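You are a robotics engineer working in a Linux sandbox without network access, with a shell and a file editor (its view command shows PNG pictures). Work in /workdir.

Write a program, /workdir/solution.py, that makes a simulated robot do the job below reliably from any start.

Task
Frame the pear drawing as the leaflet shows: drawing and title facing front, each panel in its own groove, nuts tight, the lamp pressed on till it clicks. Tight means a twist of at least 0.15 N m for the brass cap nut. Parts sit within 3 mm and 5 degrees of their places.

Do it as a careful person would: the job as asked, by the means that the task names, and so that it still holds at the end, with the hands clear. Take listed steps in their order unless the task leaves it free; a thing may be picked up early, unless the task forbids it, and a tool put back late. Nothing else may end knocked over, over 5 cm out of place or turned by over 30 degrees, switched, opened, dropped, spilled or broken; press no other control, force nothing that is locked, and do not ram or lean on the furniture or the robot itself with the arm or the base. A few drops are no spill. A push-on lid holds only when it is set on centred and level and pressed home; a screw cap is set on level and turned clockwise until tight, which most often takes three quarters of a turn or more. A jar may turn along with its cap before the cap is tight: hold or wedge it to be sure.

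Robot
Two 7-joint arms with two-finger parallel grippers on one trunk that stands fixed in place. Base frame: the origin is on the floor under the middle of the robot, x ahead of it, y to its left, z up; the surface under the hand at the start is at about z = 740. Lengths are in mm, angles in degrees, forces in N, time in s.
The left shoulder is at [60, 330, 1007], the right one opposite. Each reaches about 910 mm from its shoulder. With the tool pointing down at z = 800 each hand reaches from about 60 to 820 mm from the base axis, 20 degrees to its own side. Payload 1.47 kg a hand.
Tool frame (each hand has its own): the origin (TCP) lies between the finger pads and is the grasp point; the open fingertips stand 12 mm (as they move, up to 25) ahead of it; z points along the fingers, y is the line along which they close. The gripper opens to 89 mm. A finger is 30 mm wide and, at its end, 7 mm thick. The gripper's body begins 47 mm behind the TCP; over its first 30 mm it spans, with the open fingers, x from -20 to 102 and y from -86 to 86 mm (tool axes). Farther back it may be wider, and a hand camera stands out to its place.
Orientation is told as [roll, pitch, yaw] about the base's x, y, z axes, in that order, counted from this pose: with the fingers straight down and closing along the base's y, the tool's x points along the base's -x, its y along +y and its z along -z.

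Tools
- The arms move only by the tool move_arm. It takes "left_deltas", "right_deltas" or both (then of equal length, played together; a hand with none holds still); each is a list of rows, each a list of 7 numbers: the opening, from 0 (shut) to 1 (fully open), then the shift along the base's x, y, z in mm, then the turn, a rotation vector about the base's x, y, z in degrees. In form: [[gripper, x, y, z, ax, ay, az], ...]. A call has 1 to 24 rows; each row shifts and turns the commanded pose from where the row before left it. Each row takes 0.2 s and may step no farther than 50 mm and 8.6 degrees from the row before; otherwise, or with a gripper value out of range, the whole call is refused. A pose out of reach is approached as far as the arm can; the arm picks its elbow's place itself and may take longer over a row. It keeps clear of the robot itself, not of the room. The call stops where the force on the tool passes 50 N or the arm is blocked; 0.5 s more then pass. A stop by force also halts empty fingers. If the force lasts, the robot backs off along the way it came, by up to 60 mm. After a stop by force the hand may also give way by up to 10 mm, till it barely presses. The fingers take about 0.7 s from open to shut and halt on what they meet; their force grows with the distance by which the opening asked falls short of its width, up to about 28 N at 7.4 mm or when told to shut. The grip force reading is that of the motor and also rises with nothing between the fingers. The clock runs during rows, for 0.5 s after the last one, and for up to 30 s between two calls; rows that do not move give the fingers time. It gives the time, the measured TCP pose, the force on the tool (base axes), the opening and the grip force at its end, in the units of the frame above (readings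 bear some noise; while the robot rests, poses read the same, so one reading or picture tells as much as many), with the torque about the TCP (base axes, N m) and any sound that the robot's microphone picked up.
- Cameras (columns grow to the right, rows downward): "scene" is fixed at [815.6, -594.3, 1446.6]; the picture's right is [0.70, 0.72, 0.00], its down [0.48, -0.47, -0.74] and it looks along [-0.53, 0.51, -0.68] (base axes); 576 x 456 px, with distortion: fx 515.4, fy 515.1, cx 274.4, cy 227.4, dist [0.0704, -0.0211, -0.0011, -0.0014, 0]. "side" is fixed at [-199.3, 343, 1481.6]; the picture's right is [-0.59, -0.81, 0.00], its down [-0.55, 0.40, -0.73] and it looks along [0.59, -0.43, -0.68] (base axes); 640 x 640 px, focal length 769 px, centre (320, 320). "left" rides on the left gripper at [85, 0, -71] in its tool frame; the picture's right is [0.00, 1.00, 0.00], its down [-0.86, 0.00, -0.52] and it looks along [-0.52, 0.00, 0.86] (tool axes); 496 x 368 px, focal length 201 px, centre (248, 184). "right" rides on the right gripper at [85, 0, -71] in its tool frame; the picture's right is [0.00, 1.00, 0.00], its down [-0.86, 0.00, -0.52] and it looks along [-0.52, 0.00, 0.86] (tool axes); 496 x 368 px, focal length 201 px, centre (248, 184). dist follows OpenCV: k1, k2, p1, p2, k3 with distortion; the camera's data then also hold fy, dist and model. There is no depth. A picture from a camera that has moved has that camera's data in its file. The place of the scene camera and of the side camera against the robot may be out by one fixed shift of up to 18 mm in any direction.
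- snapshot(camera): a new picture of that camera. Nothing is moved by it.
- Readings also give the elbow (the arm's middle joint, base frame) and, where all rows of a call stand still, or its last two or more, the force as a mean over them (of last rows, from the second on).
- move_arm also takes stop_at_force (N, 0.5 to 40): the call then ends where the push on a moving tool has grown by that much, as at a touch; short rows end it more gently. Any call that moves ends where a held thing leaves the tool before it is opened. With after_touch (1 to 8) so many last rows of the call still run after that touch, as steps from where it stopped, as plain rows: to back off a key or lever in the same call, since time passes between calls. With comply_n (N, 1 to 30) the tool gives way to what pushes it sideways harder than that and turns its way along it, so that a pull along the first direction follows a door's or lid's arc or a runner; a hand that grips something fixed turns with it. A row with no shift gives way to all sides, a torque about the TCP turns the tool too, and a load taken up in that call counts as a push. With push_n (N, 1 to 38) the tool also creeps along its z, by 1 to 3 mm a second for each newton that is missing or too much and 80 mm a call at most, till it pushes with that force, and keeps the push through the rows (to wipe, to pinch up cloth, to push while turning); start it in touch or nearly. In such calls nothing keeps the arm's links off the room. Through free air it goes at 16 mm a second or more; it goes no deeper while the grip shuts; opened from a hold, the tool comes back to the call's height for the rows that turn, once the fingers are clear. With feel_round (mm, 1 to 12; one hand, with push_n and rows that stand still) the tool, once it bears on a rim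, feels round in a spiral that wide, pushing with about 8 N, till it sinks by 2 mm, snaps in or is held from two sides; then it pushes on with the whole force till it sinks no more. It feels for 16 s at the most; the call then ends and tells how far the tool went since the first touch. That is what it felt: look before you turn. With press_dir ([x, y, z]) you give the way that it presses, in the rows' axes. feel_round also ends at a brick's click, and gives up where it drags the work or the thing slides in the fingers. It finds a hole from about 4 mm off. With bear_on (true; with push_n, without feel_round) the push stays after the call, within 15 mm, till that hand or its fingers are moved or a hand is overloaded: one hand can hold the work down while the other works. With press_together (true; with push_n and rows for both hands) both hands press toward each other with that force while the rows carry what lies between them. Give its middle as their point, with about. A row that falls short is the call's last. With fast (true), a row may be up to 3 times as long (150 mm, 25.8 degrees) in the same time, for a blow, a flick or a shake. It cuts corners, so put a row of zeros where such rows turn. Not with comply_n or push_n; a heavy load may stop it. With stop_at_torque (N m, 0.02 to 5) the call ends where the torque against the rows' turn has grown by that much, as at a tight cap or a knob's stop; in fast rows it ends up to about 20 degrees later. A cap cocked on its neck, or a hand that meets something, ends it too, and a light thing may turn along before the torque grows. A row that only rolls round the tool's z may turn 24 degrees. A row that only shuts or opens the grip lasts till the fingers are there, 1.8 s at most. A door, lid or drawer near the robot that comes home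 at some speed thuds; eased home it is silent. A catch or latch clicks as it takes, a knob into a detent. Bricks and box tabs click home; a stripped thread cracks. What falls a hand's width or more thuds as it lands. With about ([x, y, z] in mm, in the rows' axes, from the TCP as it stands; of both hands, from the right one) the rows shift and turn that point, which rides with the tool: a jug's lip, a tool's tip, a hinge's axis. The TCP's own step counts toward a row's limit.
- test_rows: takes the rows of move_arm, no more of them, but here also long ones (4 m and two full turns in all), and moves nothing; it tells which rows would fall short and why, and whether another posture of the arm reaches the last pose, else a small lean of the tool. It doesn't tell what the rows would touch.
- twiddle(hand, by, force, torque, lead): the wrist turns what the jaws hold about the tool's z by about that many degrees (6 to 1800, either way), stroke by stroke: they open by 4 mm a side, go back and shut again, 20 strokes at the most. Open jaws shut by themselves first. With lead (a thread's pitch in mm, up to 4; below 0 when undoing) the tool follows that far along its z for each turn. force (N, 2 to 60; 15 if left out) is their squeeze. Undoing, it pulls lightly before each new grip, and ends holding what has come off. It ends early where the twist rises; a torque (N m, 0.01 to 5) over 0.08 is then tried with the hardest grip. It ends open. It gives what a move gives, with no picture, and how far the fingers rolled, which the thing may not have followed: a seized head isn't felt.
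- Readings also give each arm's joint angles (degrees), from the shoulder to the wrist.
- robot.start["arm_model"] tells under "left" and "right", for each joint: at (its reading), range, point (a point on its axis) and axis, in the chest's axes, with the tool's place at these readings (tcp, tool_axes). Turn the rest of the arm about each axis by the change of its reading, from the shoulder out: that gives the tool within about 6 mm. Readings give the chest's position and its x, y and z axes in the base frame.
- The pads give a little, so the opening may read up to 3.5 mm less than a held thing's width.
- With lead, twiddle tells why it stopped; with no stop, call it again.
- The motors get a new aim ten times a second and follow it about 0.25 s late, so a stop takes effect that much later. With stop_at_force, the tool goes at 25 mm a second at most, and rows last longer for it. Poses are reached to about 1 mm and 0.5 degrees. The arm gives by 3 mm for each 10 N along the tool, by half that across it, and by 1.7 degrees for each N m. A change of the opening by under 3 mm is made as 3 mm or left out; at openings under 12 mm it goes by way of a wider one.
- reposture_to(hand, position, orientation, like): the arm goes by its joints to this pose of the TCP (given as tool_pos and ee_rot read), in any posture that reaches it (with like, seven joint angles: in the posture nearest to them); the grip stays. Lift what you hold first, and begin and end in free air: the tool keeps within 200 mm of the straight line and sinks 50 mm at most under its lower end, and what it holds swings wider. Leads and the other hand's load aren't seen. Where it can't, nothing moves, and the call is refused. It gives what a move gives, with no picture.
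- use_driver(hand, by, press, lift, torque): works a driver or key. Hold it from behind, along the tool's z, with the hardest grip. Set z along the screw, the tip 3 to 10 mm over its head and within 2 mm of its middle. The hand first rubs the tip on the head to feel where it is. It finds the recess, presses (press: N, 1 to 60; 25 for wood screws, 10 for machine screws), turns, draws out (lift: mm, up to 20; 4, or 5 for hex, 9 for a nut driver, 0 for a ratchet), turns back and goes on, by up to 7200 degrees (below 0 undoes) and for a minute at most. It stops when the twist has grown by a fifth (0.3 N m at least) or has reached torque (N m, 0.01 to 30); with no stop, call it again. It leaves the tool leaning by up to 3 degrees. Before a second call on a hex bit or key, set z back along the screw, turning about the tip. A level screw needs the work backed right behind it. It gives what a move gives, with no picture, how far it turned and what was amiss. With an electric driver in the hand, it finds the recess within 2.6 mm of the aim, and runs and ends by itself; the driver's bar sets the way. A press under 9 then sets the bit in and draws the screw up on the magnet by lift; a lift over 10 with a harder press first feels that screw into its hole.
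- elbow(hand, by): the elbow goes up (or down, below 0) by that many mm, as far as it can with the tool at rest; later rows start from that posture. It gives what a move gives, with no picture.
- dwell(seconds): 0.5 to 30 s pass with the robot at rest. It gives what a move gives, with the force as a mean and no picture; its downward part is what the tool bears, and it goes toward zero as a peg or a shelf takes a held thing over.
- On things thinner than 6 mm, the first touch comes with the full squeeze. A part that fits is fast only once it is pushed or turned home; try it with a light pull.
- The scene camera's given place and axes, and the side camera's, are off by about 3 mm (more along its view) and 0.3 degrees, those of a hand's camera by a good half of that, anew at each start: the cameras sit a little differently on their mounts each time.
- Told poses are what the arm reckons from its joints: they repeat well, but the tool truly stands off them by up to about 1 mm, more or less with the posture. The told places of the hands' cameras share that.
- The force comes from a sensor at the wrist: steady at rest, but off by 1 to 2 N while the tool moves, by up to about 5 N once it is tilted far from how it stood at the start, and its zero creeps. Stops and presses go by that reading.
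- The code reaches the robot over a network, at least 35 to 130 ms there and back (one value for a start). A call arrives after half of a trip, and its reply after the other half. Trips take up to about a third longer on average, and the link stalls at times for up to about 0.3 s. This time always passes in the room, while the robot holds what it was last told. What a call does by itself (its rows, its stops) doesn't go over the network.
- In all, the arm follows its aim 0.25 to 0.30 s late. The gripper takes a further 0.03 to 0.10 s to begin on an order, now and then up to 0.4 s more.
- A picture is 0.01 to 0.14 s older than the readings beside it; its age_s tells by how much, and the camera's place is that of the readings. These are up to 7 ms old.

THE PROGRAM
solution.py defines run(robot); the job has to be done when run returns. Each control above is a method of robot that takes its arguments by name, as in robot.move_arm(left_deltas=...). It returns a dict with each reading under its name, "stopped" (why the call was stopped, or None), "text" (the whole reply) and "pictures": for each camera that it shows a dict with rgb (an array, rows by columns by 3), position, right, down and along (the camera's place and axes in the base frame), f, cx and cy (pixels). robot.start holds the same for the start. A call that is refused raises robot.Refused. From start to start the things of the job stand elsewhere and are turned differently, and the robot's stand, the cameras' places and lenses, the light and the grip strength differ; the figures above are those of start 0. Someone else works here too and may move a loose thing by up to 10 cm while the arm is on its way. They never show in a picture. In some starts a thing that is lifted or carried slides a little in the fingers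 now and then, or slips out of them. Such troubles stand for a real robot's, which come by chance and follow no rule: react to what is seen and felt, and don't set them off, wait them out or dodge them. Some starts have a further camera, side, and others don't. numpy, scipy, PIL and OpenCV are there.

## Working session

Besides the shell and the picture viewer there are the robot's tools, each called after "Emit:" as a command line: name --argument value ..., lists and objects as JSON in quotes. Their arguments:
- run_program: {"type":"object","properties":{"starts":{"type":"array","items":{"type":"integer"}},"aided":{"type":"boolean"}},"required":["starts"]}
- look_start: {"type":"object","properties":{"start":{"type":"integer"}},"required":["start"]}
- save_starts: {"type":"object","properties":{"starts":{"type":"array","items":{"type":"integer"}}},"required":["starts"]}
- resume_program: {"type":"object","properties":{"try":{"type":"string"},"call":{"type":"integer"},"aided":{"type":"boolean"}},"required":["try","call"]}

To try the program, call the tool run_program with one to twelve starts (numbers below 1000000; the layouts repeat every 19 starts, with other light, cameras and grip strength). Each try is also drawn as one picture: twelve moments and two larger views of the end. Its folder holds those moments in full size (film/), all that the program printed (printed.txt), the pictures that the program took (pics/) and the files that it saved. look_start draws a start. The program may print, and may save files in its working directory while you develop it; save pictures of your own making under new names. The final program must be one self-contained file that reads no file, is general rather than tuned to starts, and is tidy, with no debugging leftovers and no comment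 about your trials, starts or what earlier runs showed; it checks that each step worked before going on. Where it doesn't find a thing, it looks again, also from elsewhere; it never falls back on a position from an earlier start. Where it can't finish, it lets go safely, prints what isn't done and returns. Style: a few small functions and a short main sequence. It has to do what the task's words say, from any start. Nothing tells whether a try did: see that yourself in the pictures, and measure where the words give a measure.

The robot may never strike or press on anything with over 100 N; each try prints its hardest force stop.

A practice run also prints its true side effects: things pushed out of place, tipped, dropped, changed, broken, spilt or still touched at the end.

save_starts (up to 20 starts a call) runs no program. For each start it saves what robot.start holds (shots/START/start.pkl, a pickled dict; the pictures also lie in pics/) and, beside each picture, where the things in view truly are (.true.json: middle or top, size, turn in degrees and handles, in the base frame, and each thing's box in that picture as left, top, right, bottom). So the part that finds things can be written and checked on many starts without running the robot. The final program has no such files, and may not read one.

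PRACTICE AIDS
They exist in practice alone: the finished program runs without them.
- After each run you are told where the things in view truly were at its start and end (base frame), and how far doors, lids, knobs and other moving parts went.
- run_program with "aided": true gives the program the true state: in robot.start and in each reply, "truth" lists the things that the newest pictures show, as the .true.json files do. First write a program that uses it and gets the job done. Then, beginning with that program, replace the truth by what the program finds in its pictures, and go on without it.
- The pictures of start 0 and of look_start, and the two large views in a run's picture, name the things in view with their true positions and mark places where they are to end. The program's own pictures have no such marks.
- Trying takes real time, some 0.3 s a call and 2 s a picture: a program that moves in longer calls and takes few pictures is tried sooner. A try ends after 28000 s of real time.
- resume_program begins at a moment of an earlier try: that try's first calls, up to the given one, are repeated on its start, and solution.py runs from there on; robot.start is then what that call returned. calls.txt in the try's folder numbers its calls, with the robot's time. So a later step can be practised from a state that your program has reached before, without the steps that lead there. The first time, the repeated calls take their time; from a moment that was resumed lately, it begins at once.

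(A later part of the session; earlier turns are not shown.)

```bash
cd /workdir && cat src/h_work.py
```

```text
# ---------------------------------------------------------------- measuring a part at its seat

GRIP_PLAY = np.array((3, 1, 3, 0.5, 3, 0.5))  # how far a part may be off in the fingers (tool axes)


def foot_doubt(hand, views):
    """How unsure such pictures leave the place of the held part's foot."""
    part, stiffness = hand.load, np.diag(GRIP_PLAY ** -2)
    for view in views:
        points, _, normals = view.edges(part.shape, part.pose, hand.scene.others(part))
        rows = twist_rows(points, view.pull(points, normals), hand.pose)
        stiffness = stiffness + 30 * rows.T @ rows / (len(rows) + 20)
    foot = apply(part.pose, np.array([-Y, Y]) * part.shape.size[1] / 2)
    moves = twist_rows(foot.repeat(3, 0), np.tile(np.diag([1, 1, 0.5]), (2, 1)), hand.pose)
    return np.sqrt(np.trace(moves @ np.linalg.solve(stiffness, moves.T)) / 2)


def watch(hand, path):
    """Brings the other hand's camera to where it best sees the held part, clear of this hand's path; tells if it could."""
    own, target = hand.snap(), hand.load.pose[:3, 3] + (0.25 * hand.load.shape.size[2] - 15) * Z
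    eyes = [apply(pose(target, turn * Z) @ pose(turn=up * Y), -far * X)
            for turn in range(0, 360, 20) for up, far in ((20, 220), (35, 200), (35, 270), (55, 230))]
    costs = []
    for eye in eyes:
        view = copy.copy(own)
        view.told, view.robot_boxes = aimed(eye, target - eye, -Z), hand.body()
        costs.append(600 * foot_doubt(hand, [own, view]))
    return look([hand.other], target, eyes, costs, hand.swept(path)) is not None


def measure(plan, views, sigma, frame, guesses):
    """Finds the part, from the best of some guesses, along with what it goes into; gives its pose and that of its seat."""
    part, scene = plan.part, plan.hand.scene
    bases = [thing for thing in scene.fixed() if thing.name in ("plinth", plan.seat.on) and thing is not part]
    blockers = scene.others(part)
    fits = [fit([(part.shape, T, sigma, frame)], views, blockers, (5, 3, 2), 0.5)[0] for T in guesses]
    jobs = [(part.shape, max(fits, key=lambda T: support(part.shape, T, views, blockers)), sigma, frame)]
    jobs += [(base.shape, base.pose, (0.4, 0.4, 0.4, 0.1, 0.1, 3 if base.shape is LAMP_ARM else 0.1), base.pose) for base in bases]
    T, *found = fit(jobs, views, scene.others(part, *bases), (3, 2, 1.5, 1.5), 0.8)
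    goals = [F @ inv(base.pose) @ plan.goal for F, base in zip(found, bases) if base.name == plan.seat.on] or [plan.goal]
    return T, pose(np.mean(goals, 0)[:3, 3], goals[0][:3, :3])


def measure_held(plan, cameras):
    """Finds how the part lies in the fingers now; gives the pose of its seat."""
    hand, shape = plan.hand, plan.part.shape
    views = [camera.snap() for camera in cameras]
    slips = [pose()] + [pose(6 * way) for way in (X, -X, Z, -Z)] + [pose(turn=turn * Y) for turn in (-16, -7, 7, 16) if shape is not NUT]
    sigma = GRIP_PLAY * (1, 1, 1, 1, 1, 0.01 if shape is NUT else 1)
    plan.part.pose, goal = measure(plan, views, sigma, hand.pose, hand.pose @ slips @ hand.hold)
    hand.hold = inv(hand.pose) @ plan.part.pose
    return goal


def standing(part, goal):
    """How high the part stands over its seat, and how far it is astray otherwise."""
    ends = part.shape.middle + np.diag(part.shape.size)[part.shape.size.argmax()] * [[-0.5], [0.5]]
    off = apply(part.pose, ends) - apply(goal, ends)
    return off[:, 2].mean(), norm(off - off[:, 2].mean() * Z).max()


# ---------------------------------------------------------------- picking, seating, pressing, tightening

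def pick(plan):
    """Takes the part up from where it lies."""
    hand, part, blockers = plan.hand, plan.part, plan.hand.scene.others(plan.part)
    grasp = part.pose @ plan.tool
    hand.grip(plan.width + PLAY)
    hand.travel(grasp @ pose(-APPROACH * Z), plan.postures[0], [grasp, raised(grasp, lift_for(part))])
    views = [hand.snap()]
    part.pose = fit_one(part.shape, part.pose, [1.2] * 3 + [0.01 if part.shape is NUT else 0.7] * 3, views, blockers, (5, 3, 2, 1.5))
    if part.shape is not PANEL and support(part.shape, part.pose, views, blockers) < 0.3:
        raise Trouble(f"the {part.name} is no longer where it was")
    grasp = part.pose @ plan.tool
    hand.move([grasp @ pose(-25 * Z)], step=15)
    if hand.move([grasp], step=5, stop_at_force=8)["stopped"]:
        raise Trouble(f"the fingers met something on their way to the {part.name}")
    hand.grip(0)
    if not max(1, plan.width - 4.5) < hand.width < plan.width + 2:
        hand.grip(plan.width + PLAY)
        raise Trouble(f"the fingers missed the {part.name}")
    hand.load, hand.hold, hand.span = part, inv(plan.tool), plan.width
    lifted = raised(hand.pose, lift_for(part))
    if hand.move([raised(hand.pose, 30)], step=5, stop_at_force=20)["stopped"]:
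        raise Trouble(f"the {part.name} doesn't come free")
    hand.move([lifted])


def insert(plan, cameras):
    """Lowers the held part into its seat; where it meets a rim, it is lifted, measured anew and tried a little aside."""
    hand, part, seat = plan.hand, plan.part, plan.seat
    for attempt in range(14):
        hand.carry([raised(measure_held(plan, cameras), seat.depth + 6)], step=10)
        aim = pose(turn=137.5 * attempt * Z)[:3, 0] * 0.6 * np.sqrt(max(0, attempt - 1))
        aim = pose(aim) @ measure_held(plan, cameras)
        hand.carry([raised(aim, seat.depth + 3), raised(aim, seat.gap - 3)], step=3, stop_at_force=6)
        height, astray = standing(part, measure_held(plan, cameras))
        if seat is REST or height < max(seat.gap + 1.5, seat.depth / 2) and astray < 3:
            return
        hand.move([raised(hand.pose, seat.depth + 10 - height)], step=10)
    raise Trouble(f"the {part.name} doesn't go into its seat")


def press(hands, plan, goal):
    """Presses the part home with shut fingertips, no harder than it needs."""
    part, top = plan.part, apply(goal, plan.seat.top)
    over = max(0, standing(part, goal)[0]) + 20
    tools = np.array([pose(top, turn * Z) @ pose(turn=(0, 180 + lean, 0)) @ pose((-15 * np.sign(lean), 0, -fingertip(0)))
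                      for turn in range(0, 360, 30) for lean in (0, -15, 15, -30, 30)])
    options = []
    for hand in hands:
        q, free = hand.postures(np.stack([raised(tools, over), raised(tools, 8)], 1), hand_boxes(0), hand.obstacles(part))
        cost = norm(q - hand.q) + 10 * angle(tools[:, :3, 2], -Z) + 5 * (ROOM - free)
        options += [(cost[k], hand, tools[k], q[k]) for k in np.flatnonzero(free > 5)]
    if not options:
        raise Trouble(f"no hand can press the {part.name}")
    _, hand, tool, q = min(options, key=lambda option: option[0])
    hand.grip(0)
    hand.travel(raised(tool, over), q, [tool])
    for force in (8, 16, 24, 31, 38):
        hand.move([raised(tool, max(8, hand.pose[2, 3] - tool[2, 3] - 8))])
        reply = hand.move([raised(tool, -5 - force / 3)], step=2, stop_at_force=force)
        home = reply.get("heard") == "snap" if part.shape is LAMP else hand.pose[2, 3] < tool[2, 3] + 1.5
        hand.move([raised(tool, max(8, hand.pose[2, 3] - tool[2, 3] + 5))])
        if home:
            break
    hand.move([raised(tool, 50)])
    if not home:
        raise Trouble(f"the {part.name} doesn't go home")


def tighten(hand):
    """Screws the nut in the fingers down till it is tight."""
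    hand.other.park()
    hand.load = None
    for _ in range(5):
        reply = hand.call("twiddle", hand=hand.side, by=1800, torque=0.25, lead=1)
        if reply["stopped"]:
            return
    raise Trouble("the nut doesn't get tight")


def place(hands, plan):
    """Brings the held part to its seat or rest, lets go, and sees to it that it is home."""
    hand, part, seat = plan.hand, plan.part, plan.seat
    over, down = [raised(plan.goal, height) @ inv(hand.hold) for height in (seat.depth + HOVER, seat.gap)]
    away = down @ pose(-APPROACH * Z)
    hand.travel(over, plan.postures[-1], [down, away])
    cameras = hands if watch(hand, [over, (over + down) / 2, down, away]) else [hand]
    insert(plan, cameras)
    if part.shape is NUT and seat is not REST:
        tighten(hand)
        cameras = [hand]
    hand.load = None
    hand.grip(plan.width + PLAY)
    hand.move([hand.pose @ pose(-APPROACH * Z)], step=12)
    views, sigma = [camera.snap() for camera in cameras], (1, 1, 2, 1, 1, 0.01 if part.shape is NUT else 1)
    part.pose, goal = measure(plan, views, sigma, plan.goal, [raised(plan.goal, height) for height in (0, 5, 10, 15, 20)])
    if seat is REST:
        return
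    height, astray = standing(part, goal)
    if part.shape is LAMP or height > 1.5:
        press(hands, plan, goal)
    elif astray > 2.5:
        raise Trouble(f"the {part.name} isn't in its place")
    part.pose, part.seat = plan.goal, seat


def clear_out(hands):
    """Takes the hands out from among the things; what they hold is put down."""
    for hand in hands:
        for _ in range(6):
            if hand.scene.known and separation(hand.pose @ hand.carried()[None], hand.obstacles())[0] < 12:
                hand.move([raised(hand.pose, 30) if hand.load else hand.pose @ pose(-30 * Z)], step=10)
        if hand.load:
            place(hands, rest_plan(hands, hand.load, hand))


def run(robot):
    scene = Scene()
    hands = [Hand(robot, side, scene) for side in ("left", "right")]
    hands[0].other, hands[1].other = hands[1], hands[0]
    for _ in range(6):
        try:
            clear_out(hands)
            survey(hands)
            while scene.empty():
                plan = next_plan(hands, scene.empty()[0].name)
                pick(plan)
                place(hands, plan)
            break
        except (Trouble, robot.Refused) as trouble:
            print(f"Trouble: {trouble}")
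    for hand in hands:
        hand.park()
    print("Not done: " + ", ".join(seat.name for seat in scene.empty()) if scene.empty() else "The drawing is framed.")
```

```bash
cd /workdir && cat src/g_plan.py
```

```text
# ---------------------------------------------------------------- choosing grasps

PLAY = 12  # how much wider than a part the fingers come to it
APPROACH = 60  # how far back along the fingers that way begins
HOVER = 25  # how far over a rim a part is first measured
PAD = np.array([(x, 0, z) for x in range(-14, 15, 2) for z in range(-35, 0, 2)])
REST = Seat("rest", (0, 0, 0), 0, "table")
WORK_ROOM = box(130, 330, (0, 300))  # round the plinth; nothing is put down there


@dataclass
class Plan:
    """How a part gets from where it lies to a seat or a rest."""
    cost: float
    hand: Hand
    part: Thing
    tool: np.ndarray  # in the part's frame
    width: float
    seat: Seat
    goal: np.ndarray
    postures: list  # to come to the part in, and to hover over the goal in


def fingertip_poses(half, across):
    """Poses of the fingertips' middle that straddle a box: from all round, at several places and depths."""
    poses = []
    for turn, y in itertools.product(range(0, 360, 5 if half @ across > 25 else 15), (across, -across)):
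        T = pose(turn=turn * across) @ aimed((0, 0, 0), np.roll(across, 1), y)
        extent = np.abs(T[:3, 0]) @ half
        for x in np.linspace(-1, 1, 9) * max(0.8 * extent, 12):
            near = np.clip(x, -0.9 * extent, 0.9 * extent)
            entry = 400 * first_hit(apply(T, (near, 0, -200)), apply(T, [(near, 0, 200)]), [np.diag([*half, 1])])[0] - 200
            poses += [T @ pose((x, 0, entry + depth)) for depth in (5, 8, 11, 13, 16, 20, 26, 34)]
    return np.array(poses)


@functools.cache
def grasps(shape):
    """For each way across a shape: its width, tool poses in the shape's frame, and how poorly each holds."""
    half = np.diag(shape.boxes[0])[:3]
    if shape is NUT:
        tips = np.array([pose(3 * Z, turn * Z) @ aimed((0, 0, 0), -Z, Y) for turn in range(0, 360, 30)])
        return [(2 * half[0], tips @ pose(-fingertip(2 * half[0]) * Z), np.zeros(len(tips)))]
    ways = []
    for across in np.eye(3)[:2][half[:2] < 33]:
        width, tips = 2 * half @ across, pose(shape.middle) @ fingertip_poses(half, across)
        pads = apply(tips, PAD)
        on = (np.abs(pads - shape.middle) < half).all(-1)
        area, contact = 4.0 * on.sum(1) + 1, (pads * on[..., None]).sum(1) / (on.sum(1)[:, None] + 1e-9)
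        poorness = 200 / np.sqrt(area) + (norm(contact[:, :2]) / 10) ** 2 + (norm(contact - shape.middle) / 25) ** 2
        tools = tips @ pose(-fingertip(width) * Z)
        ok = (area > 20) & (hand_room(tools, width, [], shape.boxes) > 3)
        ways.append((width, tools[ok], poorness[ok]))
    return ways


def hand_room(tools, width, rises, obstacles):
    """How free the hand is as it comes open to each tool pose, and shut at these heights over it."""
    room = np.full(len(tools), 10.0)
    stations = [(tools @ pose(-back * Z), width + PLAY) for back in (0, 20, 45)] + [(raised(tools, rise), width) for rise in rises]
    for poses, opening in stations:
        k = np.flatnonzero(room > 0)
        room[k] = np.minimum(room[k], separation(poses[k, None] @ hand_boxes(opening), obstacles, 10))
    return room


def end_cost(tools, width, rise, obstacles):
    """What it costs to hold a part with these tool poses at one end of its way: for the tool's lean and for lack of room."""
    lean = angle(tools[:, :3, 2], -Z)
    k = np.flatnonzero(lean < 95)
    room = np.zeros(len(tools))
    room[k] = hand_room(tools[k], width, np.linspace(0, rise, 2 + int(rise // 50)), obstacles)
    return np.where(room > 1.2, (lean / 30) ** 2 + 10 / np.maximum(room, 1), np.inf)


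def arm_cost(hand, paths, obstacles):
    """The postures in which to begin the paths, and what they cost for lack of room and for a strained wrist."""
    q, free = hand.postures(paths, NO_BOXES, obstacles)
    strain = np.abs(q[:, 2]) / 40 + 3 * (q[:, 6] / 150) ** 4 + 2 * (q[:, 4] / 120) ** 2 + 8 * np.exp(-(q[:, 5] / 15) ** 2)
    return q, np.where(free > 6, ((ROOM - free) / 6) ** 2 + strain, np.inf)


def shortlist(tools, cost):
    """Of the tool poses that aren't much dearer than the cheapest, the best two of those that are turned alike."""
    order, kinds = np.argsort(cost), {}
    for k in order[cost[order] < cost.min(initial=1e9) + 25]:
        kinds.setdefault((tools[k, :3, :3].round(2) + 0).tobytes(), []).append(k)
    return np.array([k for kind in kinds.values() for k in kind[:2]], int)


def lift_for(part):
    return 165 if part.name in PANELS else 45


def best_plan(hands, part, start, places, ways=None):
    """The cheapest plan from the start (None: it is held already) to one of the places, each a seat and a pose."""
    obstacles, plans = hands[0].obstacles(part), [None]
    for width, tools, poorness in ways or grasps(part.shape):
        at_start = poorness + (0 if start is None else end_cost(start @ tools, width, lift_for(part), obstacles))
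        tools, at_start = tools[np.isfinite(at_start)], at_start[np.isfinite(at_start)]
        for seat, goal in places:
            down, rise = raised(goal, seat.gap), seat.depth + HOVER - seat.gap
            cost = at_start + end_cost(down @ tools, width, rise, obstacles)
            k = shortlist(tools, cost)
            ends = [(raised(down @ tools[k], rise), down @ tools[k], down @ tools[k] @ pose(-APPROACH * Z))]
            if start is not None:
                ends.insert(0, (start @ tools[k] @ pose(-APPROACH * Z), start @ tools[k], raised(start @ tools[k], lift_for(part))))
            for hand in hands if len(k) else ():
                postures, costs = zip(*[arm_cost(hand, np.stack(end, 1), obstacles) for end in ends])
                total = cost[k] + sum(costs) + norm(postures[0] - postures[-1]) / 100
                j = total.argmin()
                plans.append(Plan(total[j], hand, part, tools[k[j]], width, seat, goal, [q[j] for q in postures]))
    return cheapest(plans)


def cheapest(plans):
    return min((plan for plan in plans if plan and np.isfinite(plan.cost)), key=lambda plan: plan.cost, default=None)


def places_for(scene, name):
    """The empty seats for a part of this name, with each pose in which it fits there."""
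    return [(seat, goal) for seat in scene.empty() if seat.name == name for goal in seat.poses(scene.board)]


def rests(scene, part, count):
    """Some free places where the part could be put down."""
    shape, lies = part.shape, [pose(turn=90 * X), pose(turn=-90 * X)] if part.shape is POST else [pose()]
    spots = RANDOM.uniform((-190, -540, 0), (330, 540, 0), (3000, 3))
    poses = np.array([scene.board @ pose(spot, RANDOM.integers(24) * 15 * Z) @ lies[k % len(lies)] @ pose(-shape.middle)
                      for k, spot in enumerate(spots)])
    corners = apply(poses, shape.corners)
    floors = scene.floor(corners.reshape(-1, 3)).reshape(len(poses), -1)
    poses[:, 2, 3] += floors[:, 0] - corners[..., 2].min(1)
    room = separation(poses[:, None] @ shape.boxes, np.vstack([scene.others(part), [scene.board @ WORK_ROOM]]), 45)
    ok = (room > 22) & (np.ptp(floors, axis=1) == 0) & (apply(inv(scene.board), corners)[..., 0].min(1) > -205)
    handiness = room - 0.1 * norm(apply(poses, [shape.middle])[:, 0, :2] - (440, 0)) + RANDOM.normal(0, 8, len(poses))
    return poses[ok][np.argsort(-handiness[ok])[:count]]


def rest_plan(hands, part, holder=None):
    """A plan to put the part down where it can best be taken on to its seat; the holder may have it in hand already."""
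    scene, plans = hands[0].scene, []
    ways = holder and [(holder.span, inv(holder.hold)[None], np.zeros(1))]
    for rest in rests(scene, part, 36 if part.shape is POST else 20):
        plan = best_plan([holder] if holder else hands, part, None if holder else part.pose, [(REST, rest)], ways)
        if plan:
            onward = best_plan(hands, part, rest, places_for(scene, part.name))
            plan.cost += onward.cost if onward else 200
            plans.append(plan)
    return cheapest(plans)


def in_the_way(scene, part, at, rise):
    """The loose things that the part meets as it rises from a pose."""
    boxes = np.array([raised(at, height) for height in np.linspace(0, rise, 6)])[:, None] @ part.shape.boxes
    gaps = [(thing, separation(boxes, thing.boxes)) for thing in scene.loose() if thing is not part]
    return [thing for thing, gap in gaps if gap.min() < (min(gap[0], 0) - 4 if at is part.pose else 3)]


def next_plan(hands, name):
    """A plan to seat a part of this name, or first to move something out of the way or to a handier place."""
    scene = hands[0].scene
    parts = [part for part in scene.loose() if part.name == name]
    if not parts:
        raise Trouble(f"the {name} is not in sight")
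    plans, hindrances = [], []
    for part, seat in itertools.product(parts, [seat for seat in scene.empty() if seat.name == name]):
        on_top = in_the_way(scene, part, part.pose, lift_for(part))
        on_seat = in_the_way(scene, part, seat.poses(scene.board)[0], seat.depth + HOVER)
        hindrances += on_top + on_seat
        if not on_top + on_seat:
            plans.append(best_plan(hands, part, part.pose, [(seat, goal) for goal in seat.poses(scene.board)]))
    plans = list(filter(None, plans))
    if plans:
        return min(plans, key=lambda plan: 1.1 * plan.cost + min(
            [60] + [twin.cost for twin in plans if twin.part is not plan.part and twin.seat is not plan.seat]))
    neighbours = [thing for thing in scene.loose() if separation(thing.boxes[None], boxes_of(parts))[0] < 30]
    for thing in dict.fromkeys(hindrances + parts + neighbours):
        if not in_the_way(scene, thing, thing.pose, lift_for(thing)) and (plan := rest_plan(hands, thing)):
            return plan
    raise Trouble(f"no hand can take the {name}")
```

```bash
cd /workdir && cat src/d_arm.py src/e_hand.py
```

```text
# ---------------------------------------------------------------- arms

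def tool_pose(reply, side):
    turn = Rotation.from_euler("xyz", reply[side + "_ee_rot"], degrees=True).as_matrix()
    return pose(reply[side + "_tool_pos"], turn @ np.diag([-1.0, 1, -1]))


class Arm:
    """One arm's kinematics; works on whole batches of postures (n x 7)."""

    def __init__(self, start, side):
        model = start["arm_model"][side]
        chest = pose(start["chest position"], np.transpose(start["chest axes"]))
        self.at, self.range = np.array(model["at"]), np.array(model["range"])
        self.points, self.axes = apply(chest, model["point"]), unit(np.array(model["axis"]) @ chest[:3, :3].T)
        self.cross = np.cross(np.eye(3), self.axes[:, None])
        self.tool = chest @ pose(model["tcp"], Rotation.from_matrix(np.transpose(model["tool_axes"])).as_matrix())
        self.shoulder = self.points[1]
        self.column = pose(self.shoulder) @ box(110, 110, (-300, 70))
        self.outward = np.sign(self.shoulder[1])
        mirror, ahead = np.diag([1, -self.outward, 1, 1]), -self.outward * self.axes[4]
        elbow, forearm, wrist = [aimed(self.points[5], z, self.axes[j]) @ mirror
                                 for z, j in ((ahead, 3), (ahead, 5), (self.tool[:3, 2], 5))]
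        upper_arm = aimed(self.shoulder, self.points[3] - self.shoulder, self.axes[3])
        self.bones = np.array([upper_arm @ box(110, 140, (-45, 345)), elbow @ box((-42, 122), (-105, 50), (-388, -230)),
                               elbow @ box(80, 80, (-230, -120)), forearm @ box(70, (-100, -30), (-150, 35)),
                               wrist @ box(78, (-95, 48), 78), wrist @ box(span(-76, 76), 76, (-45, 100))])

    def links(self, q):
        """How each link has moved since the start."""
        a = np.radians(q - self.at)[..., None, None]
        links = np.tile(np.eye(4), (len(q), 7, 1, 1))
        links[..., :3, :3] += np.sin(a) * self.cross + (1 - np.cos(a)) * (self.cross @ self.cross)
        links[..., :3, 3] = self.points - (links[..., :3, :3] @ self.points[..., None])[..., 0]
        for j in range(1, 7):
            links[:, j] = links[:, j - 1] @ links[:, j]
        return links

    def tools(self, q):
        return self.links(q)[:, 6] @ self.tool

    def boxes(self, q):
        """The arm's boxes, from the upper arm out."""
        return self.links(q)[:, [2, 3, 3, 4, 5, 5]] @ self.bones

    def slack(self, q):
        """How far the joints are from their ends, and the elbow from stretched."""
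        return np.minimum(np.minimum(q - self.range[:, 0], self.range[:, 1] - q).min(-1), (q[..., 3] - 20) / 2)

    def solve(self, targets, q, rounds=4, swing=None):
        """The postures nearest to q that put the tool at the targets, and by how much they miss.

        With swing, the upper arm's roll is drawn toward that angle as well."""
        q = np.array(np.broadcast_to(q, (len(targets), 7)), float)
        for left in range(rounds, -1, -1):
            links = self.links(q)
            T = links[:, 6] @ self.tool
            shift, turn = gap(T, targets)
            error = np.c_[shift, 300 * np.radians(turn)]
            if not left:
                return q, norm(error)
            axes = (links[..., :3, :3] @ self.axes[..., None])[..., 0]
            points = (links[..., :3, :3] @ self.points[..., None])[..., 0] + links[..., :3, 3]
            J = np.concatenate([np.cross(axes, T[:, None, :3, 3] - points), 300 * axes], 2)
            drift = np.zeros_like(q)
            if swing is not None and left > 3:
                drift[:, 2] = np.radians(np.clip(swing - q[:, 2], -25, 25))
            error = error * np.minimum(1, 150 / (norm(error)[:, None] + 1e-9)) - (drift[:, None] @ J)[:, 0]
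            step = J @ np.linalg.solve(J.transpose(0, 2, 1) @ J + 100 * np.eye(6), error[..., None])
            q += np.degrees(step[..., 0] + drift)

    def postures(self, targets, swing=0):
        """Elbow-up postures for the targets, and by how much they miss."""
        q = np.tile([0, 0, 0, 110, 0, 70, 0.0], (len(targets), 1))
        ahead = self.tools(q[:1])[0, :2, 3] - self.shoulder[:2]
        wrist = (targets[:, :3, 3] - 200 * targets[:, :3, 2] - self.shoulder)[:, :2]
        q[:, 0] = np.degrees(np.angle((wrist @ (1, 1j)) / (ahead @ (1, 1j)))) * self.axes[0, 2]
        R = self.tools(q)[:, :3, :3].transpose(0, 2, 1) @ targets[:, :3, :3]
        roll = np.degrees(np.arctan2(R[:, 1, 0] - R[:, 0, 1], R[:, 0, 0] + R[:, 1, 1]))
        q[:, 6] = roll * np.sign(self.axes[6] @ self.tool[:3, 2])
        q, miss = self.solve(targets, q, 16, swing)
        q[:, ::2] = (q[:, ::2] + 180) % 360 - 180
        return q, miss

    def track(self, paths, q):
        """The postures in which the controller follows each path (n x m poses) from q, and the worst miss."""
        postures, misses = [], []
        for targets in np.swapaxes(paths, 0, 1):
            q, miss = self.solve(targets, q)
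            postures.append(q)
            misses.append(miss)
        return np.stack(postures, 1), np.max(misses, 0)


# ---------------------------------------------------------------- hands

ROOM = 25  # the distance that a travelling hand likes to keep
STEADY = 0.35  # a smaller turn only adds to the error


class Hand:
    """One arm with its gripper and camera, and what it holds."""

    def __init__(self, robot, side, scene):
        self.robot, self.side, self.scene = robot, side, scene
        self.arm, self.other = Arm(robot.start, side), None
        self.mount, self.opening = pose(), FULL_OPENING
        self.load = self.hold = self.span = None  # the thing in the fingers, its pose in the tool's frame, its width
        self.read(robot.start)

    def read(self, reply):
        self.pose, self.width = tool_pose(reply, self.side), reply[self.side + "_grip_width"]
        self.q, self.force = np.array(reply[self.side + "_joint angles"]), np.array(reply[self.side + "_contact_force"])
        if self.load:
            self.load.pose = self.pose @ self.hold

    def call(self, control, **arguments):
        reply = getattr(self.robot, control)(**arguments)
        self.read(reply)
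        if self.load and self.width < 1:
            name, self.load.pose, self.load = self.load.name, None, None
            raise Trouble(f"the {name} slipped out of the fingers")
        return reply

    def move(self, poses, step=30, **options):
        """Goes through the poses on straight lines; only a touch that was asked for may stop it."""
        rows = []
        for A, B in zip([self.pose] + list(poses), poses):
            shift, turn = gap(A, B)
            turn *= norm(turn) > (STEADY if len(poses) == 1 else 0.01)
            n = int(max(norm(shift) / step, norm(turn) / 8.5)) + 1
            rows += [[self.opening / FULL_OPENING] + np.r_[shift / n, turn / n].round(3).tolist()] * n
        for k in range(0, len(rows), 24):
            reply = self.call("move_arm", **{self.side + "_deltas": rows[k:k + 24]}, **options)
            if reply["stopped"] and "row's line" in reply["stopped"]:
                break
            if reply["stopped"] or any("out of reach" in key for key in reply):
                raise Trouble(f"the {self.side} hand didn't get through: {reply['stopped'] or 'out of reach'}")
        return reply

    def carry(self, poses, **options):
        """As move, with poses of the thing in the fingers."""
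        if norm(gap(self.load.pose, poses[-1])[1]) < STEADY:
            poses = [pose(T[:3, 3], self.load.pose[:3, :3]) for T in poses]
        return self.move(poses @ inv(self.hold), **options)

    def grip(self, opening):
        self.opening = float(np.clip(opening, 0, FULL_OPENING))
        self.call("move_arm", **{self.side + "_deltas": [[self.opening / FULL_OPENING] + [0] * 6]})

    def snap(self):
        picture = self.robot.snapshot(camera=self.side)["pictures"][self.side]
        return View(picture, self, np.vstack([grown(self.pose @ gripper_boxes(self.width), 1.5), self.other.body()]))

    def carried(self):
        """The boxes that move with the tool, in its frame."""
        return np.vstack([hand_boxes(self.width)] + ([self.hold @ self.load.shape.boxes] if self.load else []))

    def body(self):
        return np.vstack([self.pose @ hand_boxes(self.width), self.arm.boxes(self.q[None])[0], [self.arm.column]])

    def swept(self, path):
        """The room that hand and arm take on a path from here."""
        q = self.arm.track(np.array([path]), self.q)[0][0]
        return np.vstack([*np.array(path)[:, None] @ self.carried(), *self.arm.boxes(q)])

    def obstacles(self, *but):
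        return np.vstack([self.scene.boxes(self.load, *but), [self.arm.column, self.other.arm.column]])

    def clearance(self, q, carried, obstacles, joints=True):
        """For each posture, how free it is of the obstacles (mm) and of the joints' ends (4 for a degree)."""
        flat = q.reshape(-1, 7)
        sets = np.concatenate([self.arm.tools(flat)[:, None] @ carried, self.arm.boxes(flat)[:, 1:]], 1)
        slack = 4 * self.arm.slack(flat) if joints else ROOM
        return np.minimum(separation(sets, obstacles, ROOM), slack).reshape(q.shape[:-1])

    def postures(self, paths, carried, obstacles):
        """For each path (n x m poses): the best posture to begin it in, and the least clearance on the way."""
        best, starts = np.full(len(paths), -99.0), np.zeros((len(paths), 7))
        for swing in (0, 40, -40):
            k = np.flatnonzero(best < 3)
            if len(k):
                q, miss = self.arm.track(paths[k], self.arm.postures(paths[k, 0], swing)[0])
                free = np.where(miss < 1, self.clearance(q, carried, obstacles).min(1), -99)
                better = free > best[k]
                best[k[better]], starts[k[better]] = free[better], q[better, 0]
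        return starts, best

    def route(self, goal, q_goal, obstacles):
        """Postures to pass on straight joint lines to the goal, or None."""
        ends, carried = np.array([self.pose, goal]), self.carried()
        q_ends = np.array([self.arm.solve(ends[:1], self.q)[0][0], q_goal])
        free_ends = self.clearance(q_ends, carried, obstacles)
        inward = unit((self.arm.shoulder - ends[:, :3, 3]) * (1, 1, 0))
        top = ends[:, 2, 3].max()
        lifts = [(0, 0), (50, 50)] + [top + up - ends[:, 2, 3] for up in (0, 50, 100, 160, 230, 300)]
        vias = [pose(lift[k] * Z + back * inward[k]) @ ends[k] for lift in lifts for back in (0, 110) for k in (0, 1)]
        vias = self.arm.solve(np.array(vias), np.tile(q_ends, (len(vias) // 2, 1)), 8)[0].reshape(-1, 2, 7)
        at = np.r_[np.linspace(0, 1, 10), np.linspace(1, 2, 24), np.linspace(2, 3, 10)]
        blend, random = np.maximum(0, 1 - np.abs(at[:, None] - range(4))), np.random.default_rng(0)
        for tries_left in range(14, -1, -1):
            routes = np.array([[q_ends[0], *pair, q_ends[1]] for pair in vias])
            q = blend @ routes
            free, tips = self.clearance(q, carried, obstacles), self.arm.tools(q.reshape(-1, 7))[:, :3, 3]
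            ramp = (free_ends + 0.25 * norm(tips[:, None] - ends[:, :3, 3])).min(1).reshape(free.shape)
            lack = np.maximum(0, np.minimum(ROOM, ramp) - free)
            k = np.argmin(norm(np.diff(routes, axis=1)).sum(1) + 10 * lack.max(1) + lack.sum(1))
            if lack[k].max() < 6 or not tries_left and free[k].min() > min(6, *free_ends) - 2:
                return routes[k]
            vias = vias[k] + random.normal(size=(24, 2, 7)) * np.linspace(0, 16, 24)[:, None, None]
        return None

    def travel(self, goal, q_goal, then=()):
        """Goes to the goal clear of everything, in a posture like q_goal, from which it can go on through then."""
        onward = self.arm.track(np.array([[goal, *then]]), q_goal)[0][0]
        if not self.other.load and self.clearance(onward, self.carried(), self.other.body(), False).min() < ROOM:
            self.other.park()
        if not self.go(goal, onward, then) and (self.other.load or not self.other.park() or not self.go(goal, onward, then)):
            raise NoWay(f"the {self.side} hand finds no way")

    def go(self, goal, onward, then=()):
        """Follows a route to the goal, if there is one: by rows where they keep the arm clear, else by its joints."""
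        obstacles = np.vstack([self.obstacles(), grown(self.other.body(), 10)])
        route = self.route(goal, onward[0], obstacles)
        if route is None:
            return False
        path = self.rows(route)
        q, miss = self.arm.track(np.array([[*path, *then]]), route[0])
        wanted = min(15, self.clearance(np.r_[route, onward], NO_BOXES, obstacles).min()) - 3
        if miss[0] > 2 or self.clearance(q[0], NO_BOXES, obstacles).min() < wanted:
            for T, q in zip(self.arm.tools(route[1:]), route[1:]):
                if np.abs(q - self.q).max() > 3:
                    turn = Rotation.from_matrix(T[:3, :3] @ np.diag([-1.0, 1, -1])).as_euler("xyz", degrees=True)
                    self.call("reposture_to", hand=self.side, position=T[:3, 3].tolist(), orientation=turn.tolist(), like=q.tolist())
            path = [goal]
        self.move(path)
        return True

    def rows(self, route):
        """The tool's poses along a route, a row apart."""
        fine = np.vstack([np.linspace(a, b, 60) for a, b in zip(route, route[1:])])
        tools = self.arm.tools(fine)
        shift, turn = gap(tools[:-1], tools[1:])
        clock = np.r_[0, np.cumsum(np.max([norm(shift) / 28, norm(turn) / 8, np.abs(np.diff(fine, axis=0)).max(1) / 9], 0))]
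        ticks = np.linspace(0, clock[-1], int(clock[-1]) + 2)[1:]
        return self.arm.tools(np.transpose([np.interp(ticks, clock, joint) for joint in fine.T]))

    def park(self):
        """Goes out of the other hand's way; tells whether it moved."""
        outward = self.arm.outward
        rests = np.array([aimed(self.arm.shoulder + (x, y * outward, 150), -Z, -outward * X) for x, y in ((250, 110), (130, 220))])
        q, free = self.postures(rests[:, None], self.carried(), np.vstack([self.obstacles(), self.other.body()]))
        k = free.argmax()
        return norm(gap(self.pose, rests[k])[0]) > 20 and self.go(rests[k], q[k:k + 1])


def look(hands, target, eyes, costs, avoid=NO_BOXES):
    """A picture of the target from one of the eyes, each of which has its cost; None where no hand gets there."""
    cameras = [aimed(eye, target - eye, (np.cos(a), np.sin(a), 0.01)) @ pose(turn=(-8, 0, 0))
               for eye in eyes for a in np.radians(np.arange(0, 360, 30))]
    tools, costs = cameras @ inv(CAMERA), np.repeat(costs, 12)
    tools, costs = tools[tools[:, 2, 2] < 0.1], costs[tools[:, 2, 2] < 0.1]
    options = []
    for hand in hands:
        q, free = hand.postures(tools[:, None], hand.carried(), np.vstack([hand.obstacles(), grown(avoid, 15)]))
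        cost = costs + norm(q - hand.q) + 2 * np.abs(q[:, 2]) + 8 * (ROOM - free)
        options += [(cost[k], hand, tools[k], q[k]) for k in np.flatnonzero(free > 12)]
    for _, hand, goal, q in sorted(options, key=lambda option: option[0])[:3]:
        try:
            hand.travel(goal, q)
            return hand.snap()
        except NoWay:
            continue
    return None
```

```bash
cd /workdir && cat src/c_vision.py
```

```text
# ---------------------------------------------------------------- fitting shapes to pictures

def ramp(value, low, high):
    return np.clip((value - low) / (high - low), 0, 1)


def tints(image):
    """How much each pixel looks like each of the colours; the gripper's body tells what is white."""
    logs = np.log(image + 8)
    logs = logs - logs[..., 1:2]
    red, _, blue = np.moveaxis(logs - np.median(logs[-12:-2, 180:320], (0, 1)), -1, 0)
    dark = np.log(178 / (image[..., 1] + 8))
    walnut = ramp(red + 0.6 * blue + 0.15 * dark, 0.06, 0.14) * ramp(red, 0.06, 0.14)
    brass = ramp(-blue - 1.2 * np.maximum(0, red - 0.1), 0.36, 0.5) * ramp(red, -0.2, -0.1)
    glint = 0.7 * ramp(image[..., :2].min(-1), 235, 248)
    paper = ramp(np.hypot(red, blue), 0.16, 0.1) * ramp(dark, 0.5, 0.3)
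    brown = ramp(red, 0.12, 0.18) * ramp(blue, -0.15, -0.25)
    return np.dstack([walnut, np.maximum(brass, glint), paper, ramp(blue, 0.04, 0.1), brown, ramp(red, -0.15, -0.3)]).astype(np.float32)


class View:
    """A picture of a hand's camera. Its pose is the told one, put right by the hand's mount."""

    def __init__(self, picture, hand, robot_boxes):
        axes = np.c_[picture["right"], picture["down"], picture["along"]]
        self.told = pose(picture["position"], Rotation.from_matrix(axes).as_matrix())
        self.hand, self.robot_boxes = hand, robot_boxes
        self.f, self.centre = picture["f"], np.array([picture["cx"], picture["cy"]]) - 0.5
        self.image = cv2.GaussianBlur(picture["rgb"].astype(np.float32), (0, 0), 0.6)
        self.tints = tints(self.image)
        self.hue = 100 + 300 * np.log((self.image[..., :1] + 20) / (self.image[..., 1:2] + 20)) * np.float32([1, -1, 0])
        self.size = np.array(self.image.shape[1::-1])

    @property
    def pose(self):
        return self.told @ self.hand.mount

    @property
    def eye(self):
        return self.pose[:3, 3]

    def project(self, points):
        T = self.pose
        p = (points - T[:3, 3]) @ T[:3, :3]
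        return self.centre + self.f * p[..., :2] / np.maximum(p[..., 2:], 1e-3)

    def inside(self, pixels):
        return ((pixels > 3) & (pixels < self.size - 4)).all(-1)

    def shows(self, points, blockers=NO_BOXES):
        return self.inside(self.project(points)) & ~hidden(points, self.eye, np.vstack([self.robot_boxes, blockers]))

    def sample(self, image, points):
        """The image's values at these points."""
        column, row = np.moveaxis(np.clip(self.project(points) + 0.5, 0, self.size - 1).astype(int), -1, 0)
        return image[row, column]

    def depth(self, boxes):
        """For each pixel, how far ahead the nearest box lies (inf where there is none)."""
        pixels = np.stack(np.meshgrid(np.arange(0.5, self.size[0], 2), np.arange(0.5, self.size[1], 2)), -1).reshape(-1, 2)
        ahead = apply(self.pose, np.c_[(pixels - self.centre) / self.f * 100, np.full(len(pixels), 100)])
        coarse = 100 * first_hit(self.eye, ahead, boxes).reshape(self.size[::-1] // 2)
        return coarse.repeat(2, 0).repeat(2, 1)

    def edges(self, shape, T, blockers=NO_BOXES):
        """The shape's edge points that show here (base frame), their pixels, and the edges' normals.

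        Edges that run close inside the silhouette are left out: the picture can't tell them from it."""
        points, along = shape.outline(apply(inv(T), self.eye))
        points, along = apply(T, points), along @ T[:3, :3].T
        ok = self.shows(points, blockers)
        points, along = points[ok], along[ok]
        rays = points - self.eye
        aside = unit(np.cross(rays, along)) * norm(rays)[:, None] / self.f
        beside = points + np.reshape([0.2, -0.2, 2.2, -2.2], (4, 1, 1)) * aside
        covered = first_hit(self.eye, beside.reshape(-1, 3), T @ shape.blocks).reshape(2, 2, -1) < np.inf
        ok = covered[1].all(0) | ~covered[0].all(0)
        pixels = self.project(points[ok])
        tangent = unit(self.project(points[ok] + along[ok]) - pixels)
        return points[ok], pixels, tangent[:, ::-1] * (1, -1)

    def steps(self, pixels, normals, reach, clear):
        """How far along each normal the picture's nearest edge lies, and a weight for its contrast.

        A clear thing only changes the hue of what is behind it."""
        if not len(pixels):
            return np.zeros(0), np.zeros(0)
        at = np.arange(-reach - 1.5, reach + 1.6, 0.5)
        line = pixels[:, None] + at[:, None] * normals[:, None]
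        tangent = normals[:, None, ::-1] * (1, -1)
        colour = sum(cv2.remap(self.hue if clear else self.image, (line + k * tangent).astype(np.float32), None, cv2.INTER_LINEAR,
                               borderMode=cv2.BORDER_REPLICATE) for k in (-1.2, 0, 1.2)) / 3
        slope = norm(colour[:, 2:] - colour[:, :-2]) / np.sqrt(colour[:, 1:-1].mean(2) / 100 + 0.1)
        before, here, after, at = slope[:, :-2], slope[:, 1:-1], slope[:, 2:], at[2:-2]
        peak = (here >= before) & (here >= after)
        best = np.arange(len(here)), np.argmax(peak * np.sqrt(here) * np.exp(-(at / reach) ** 2), 1)
        a, b, c = before[best], here[best], after[best]
        offset = at[best[1]] + np.clip(0.25 * (a - c) / np.minimum(a - 2 * b + c, -1e-6), -0.5, 0.5)
        return offset, peak[best] * np.clip((b - 3) / 10, 0, 1)

    def pull(self, points, normals):
        """How the pixels move along the normals as the points move (per mm, base axes)."""
        R = self.pose[:3, :3]
        p = (points - self.eye) @ R
        return self.f / p[:, 2:] * np.c_[normals, -(normals * p[:, :2]).sum(1) / p[:, 2]] @ R.T


def twist_rows(points, pull, frame):
    """The pulls per mm of shift and per degree of turn, in the axes of frame and about its origin."""
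    R = frame[:3, :3]
    return np.c_[pull @ R, np.radians(np.cross(points - frame[:3, 3], pull) @ R)]


def robust_step(rows, offsets, weights, reach, sigma, so_far):
    """The least-squares step that closes the offsets, outliers faded, with a prior of sigma on the total."""
    step, stiffness = np.zeros(rows.shape[1]), np.asarray(sigma, float) ** -2.0
    for spread in (0.8, 0.5, 0.35, 0.25, 0.25):
        w = weights / (1 + ((offsets - rows @ step) / (spread * reach)) ** 2) ** 2 / (0.6 * reach) ** 2
        step = np.linalg.solve(rows.T @ (rows * w[:, None]) + np.diag(stiffness),
                               rows.T @ (w * offsets) - stiffness * so_far)
    return step


def fit(jobs, views, blockers=NO_BOXES, reaches=(5, 3, 2, 1.5, 1.5), slack=0.1, mounts=False):
    """The poses at which the shapes' edges lie on those of the pictures.

    A job is (shape, pose, sigma, frame): sigma tells how far the shape may shift and turn in that frame.
    Each camera may stand off by slack; with mounts, how the cameras sit on the hands is found as well."""
    hands = list(dict.fromkeys(view.hand for view in views)) if mounts else []
    sigma = np.concatenate([job[2] for job in jobs] + [[1.5] * 3 + [0.2] * 3] * len(hands) + [[slack] * 3] * len(views))
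    total, poses = np.zeros(len(sigma)), [job[1] for job in jobs]
    for reach in reaches:
        for k, hand in enumerate(hands, len(jobs)):
            hand.mount = pose(*total[6 * k:6 * k + 6].reshape(2, 3))
        found = []
        for (j, (shape, _, _, frame)), (k, view) in itertools.product(enumerate(jobs), enumerate(views)):
            own = slice(len(sigma) - 3 * k - 3, len(sigma) - 3 * k)
            others = [T @ job[0].boxes for i, (job, T) in enumerate(zip(jobs, poses)) if i != j]
            before = grown(np.vstack([blockers] + others), -0.3)
            points, pixels, normals = view.edges(shape, pose(total[own]) @ poses[j], before)
            pull, rows = view.pull(points, normals), np.zeros((len(points), len(sigma)))
            rows[:, 6 * j:6 * j + 6], rows[:, own] = twist_rows(points, pull, frame), pull
            if mounts:
                mount = 6 * (len(jobs) + hands.index(view.hand))
                rows[:, mount:mount + 6] = -twist_rows(points, pull, view.pose)
            found.append((rows, *view.steps(pixels, normals, reach, shape.clear)))
        total += robust_step(*map(np.concatenate, zip(*found)), reach, sigma, total)
        poses = [frame @ pose(*total[6 * j:6 * j + 6].reshape(2, 3)) @ inv(frame) @ T
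                 for j, (_, T, _, frame) in enumerate(jobs)]
    return poses


def fit_one(shape, T, sigma, views, blockers=NO_BOXES, reaches=(5, 3, 2, 1.5)):
    """As fit, for one shape that may shift and turn in the base's axes."""
    return fit([(shape, T, sigma, pose(apply(T, shape.middle)))], views, blockers, reaches)[0]


def support(shape, T, views, blockers=NO_BOXES):
    """The share of the shape's visible edge points that lie on an edge of the pictures."""
    hits = []
    for view in views:
        offset, weight = view.steps(*view.edges(shape, T, blockers)[1:], 1.5, shape.clear)
        hits.append(weight * np.exp(-(offset / 0.9) ** 2))
    hits = np.concatenate(hits)
    return hits.sum() / (len(hits) + 10)


# ---------------------------------------------------------------- finding shapes by their colours

CUBE_TURNS = np.array([pose(turn=R) for R in Rotation.create_group("O").as_matrix()])


class Evidence:
    """What the pictures say of a point: near 1 where all show the colour there, below 0 where they don't."""

    def __init__(self, views, known):
        self.views = views
        self.depths = [view.depth(view.robot_boxes) for view in views]
        self.maps = []
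        sheets = boxes_of(thing for thing in known if thing.shape is LEAFLET)
        for view in views:
            glint = view.tints[..., PAPER] * (view.depth(sheets) == np.inf)
            doubt = np.maximum(glint, ramp(view.image[..., 1], 70, 45))[..., None]
            votes = (view.tints - 1.5 * (1 - view.tints) * (1 - doubt))[..., :4].copy()
            self.maps.append(cv2.GaussianBlur(cv2.dilate(cv2.medianBlur(votes, 3), None), (0, 0), 1))
        for thing in known:
            self.explain(thing)

    def explain(self, thing):
        """From now on the thing hides what is behind it, and its own colour counts for little."""
        for view, depth, votes in zip(self.views, self.depths, self.maps):
            for b, colour in zip(grown(thing.boxes, 2), thing.shape.colours):
                own = view.depth([b])
                np.minimum(depth, own + 3, out=depth)
                np.minimum(votes[..., colour], 0.1, out=votes[..., colour], where=own < np.inf)

    def __call__(self, points, colours):
        total, count = 0, 0.7
        for view, depth, votes in zip(self.views, self.depths, self.maps):
            T = view.pose.astype(np.float32)
            p = (points.astype(np.float32) - T[:3, 3]) @ T[:3, :3]
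            scale = view.f / np.maximum(p[..., 2], 1)
            column, row = [np.clip(p[..., k] * scale + view.centre[k] + 0.5, 0, view.size[k] - 1).astype(int) for k in (0, 1)]
            shows = (column % (view.size[0] - 1) > 0) & (row % (view.size[1] - 1) > 0) & (p[..., 2] < depth[row, column])
            total, count = total + shows * votes[row, column, colours], count + shows
        return total / count

    def score(self, shape, poses):
        """How well the shape's colours show within it, and not beyond."""
        votes = self(apply(poses, np.vstack([shape.spots, shape.beyond])), np.r_[shape.spot_colours, [shape.colours[0]] * len(shape.beyond)])
        return votes[..., :len(shape.spots)].mean(-1) - 0.3 * np.maximum(votes[..., len(shape.spots):], -0.5).mean(-1)


def grooviness(T, views, blockers):
    """Above 0 where a post's +y face shows grooves, below 0 where it shows none, 0 where it isn't seen."""
    marks = np.array([[(x + dx, 11, z) for dx in (-3.75, 0, 3.75)] for x in GROOVES for z in range(25, 170, 10)])
    total, weight = 0, 0.3
    for view in views:
        points = apply(T, marks[:, 1] + (0, 0.5, 0))
        rays = view.eye - points
        sharp = unit(rays) @ T[:3, 1] * view.f / norm(rays) * view.shows(points, blockers)
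        share = ramp(sharp, 0.3, 0.6) / len(points)
        shade = np.log(8 + cv2.remap(view.image[..., 0], view.project(apply(T, marks)).astype(np.float32), None, cv2.INTER_LINEAR))
        total, weight = total + share @ (shade @ (0.5, -1, 0.5)), weight + share.sum()
    return np.clip((total - 0.03 * (weight - 0.3)) / weight, -0.05, 0.05) * 20


def climb(score, poses, shift, turn, random):
    """The poses, made better by ever smaller random steps; the worse ones of each place are dropped on the way."""
    scores = score(poses)
    for size in np.geomspace(1, 0.15, 28):
        order = np.argsort(-scores)
        cells = (poses[order, :3, 3] // 50) @ (1, 100, 10000)
        crowd = np.tril(cells[:, None] == cells, -1).sum(1)
        keep = order[np.argsort(0.04 * crowd - scores[order])[:int(40 + 400 * size ** 3)]]
        poses, scores = poses[keep], scores[keep]
        steps = random.normal(size=((2 if size > 0.5 else 8) * len(keep), 6))
        steps *= size * (random.random(steps.shape) < 0.4)
        moves = np.tile(np.eye(4), (len(steps), 1, 1))
        moves[:, :3, 3], moves[:, :3, :3] = shift * steps[:, :3], Rotation.from_rotvec(turn * steps[:, 3:], degrees=True).as_matrix()
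        tries = poses @ moves.reshape(-1, *poses.shape)
        tries, tried = np.vstack([poses[None], tries]), np.vstack([scores, score(tries)])
        best = tried.argmax(0), np.arange(len(poses))
        poses, scores = tries[best], tried[best]
    return poses[np.argsort(-scores)]


def distinct(poses, apart, most):
    """The first few of the poses that lie apart from each other."""
    kept = []
    for T in poses:
        if len(kept) < most and all(norm(T[:3, 3] - K[:3, 3]) > apart for K in kept):
            kept.append(T)
    return np.array(kept)


def likeliness(shape, poses, evidence, floor):
    """The evidence for each pose, with a liking for upright ones and none for those sunk into the table."""
    sunk = np.maximum(0, floor - apply(poses, shape.corners)[..., 2].min(-1))
    return evidence.score(shape, poses) - 0.03 * sunk + 0.12 * ramp(poses[..., 2, 2], 0.8, 0.95)


def best_fit(shape, poses, evidence, floor, blockers, reaches):
    """The best of the fits that begin at these poses, and its merit: about 1 for a true one."""
    found = []
    for T in poses:
        T = fit_one(shape, T, [4] * 3 + [1e-3 if shape is NUT else 6] * 3, evidence.views, blockers, reaches)
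        merit = 0.5 * likeliness(shape, T, evidence, floor) + support(shape, T, evidence.views, blockers)
        found.append((merit + (0.1 * grooviness(T, evidence.views, blockers) if shape is POST else 0), T))
    return max(found, key=lambda option: option[0])


def hunt(shape, evidence, points, floor, blockers):
    """The shape's best pose among the points of its colour, after its merit."""
    random, lengthwise = np.random.default_rng(0), np.eye(3)[shape.size.argmax()]
    votes = evidence(points, shape.colours[0])
    points, weights = points[votes > 0.3], votes[votes > 0.3] ** 2
    if len(points) < 2:
        return 0, None
    first, second = points[random.choice(len(points), (2, 40000), p=weights / weights.sum())]
    near = np.abs(norm(second - first) / shape.size.max() - 0.6) < 0.35
    seeds, back = np.array([pose(p) for p in first[:300]]), pose(-shape.middle)
    if shape is not NUT and near.any():
        turns = CUBE_TURNS[np.abs(CUBE_TURNS[:, 2, :3] @ lengthwise) > 0.5]
        seeds = np.array([aimed((a + b) / 2, b - a, Z + 0.01) for a, b in zip(first[near][:1000], second[near])])
        seeds = (seeds[:, None] @ turns[random.integers(8, size=(len(seeds), 3))]).reshape(-1, 4, 4)
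    rough = climb(lambda poses: likeliness(shape, poses @ back, evidence, floor), seeds,
                  shape.size.max() / 14 + 2, 18 * (shape is not NUT), random)
    merit, T = best_fit(shape, distinct(rough, 12, 7) @ back, evidence, floor, blockers, (5, 3, 1.5))
    rolls = np.array([inv(back) @ pose(turn=flip * np.roll(lengthwise, 1)) @ pose(turn=roll * lengthwise) @ back
                      for roll in range(0, 360, 30) for flip in (0, 180)])
    for _ in range(2 * (shape is not NUT)):
        before, (merit, T) = merit, best_fit(shape, T @ rolls, evidence, floor, blockers, (4, 2, 1.5))
        if merit > max(1, before - 0.02) and merit < before + 0.1:
            break
    return best_fit(shape, [T], evidence, floor, blockers, (2, 1.5))
```

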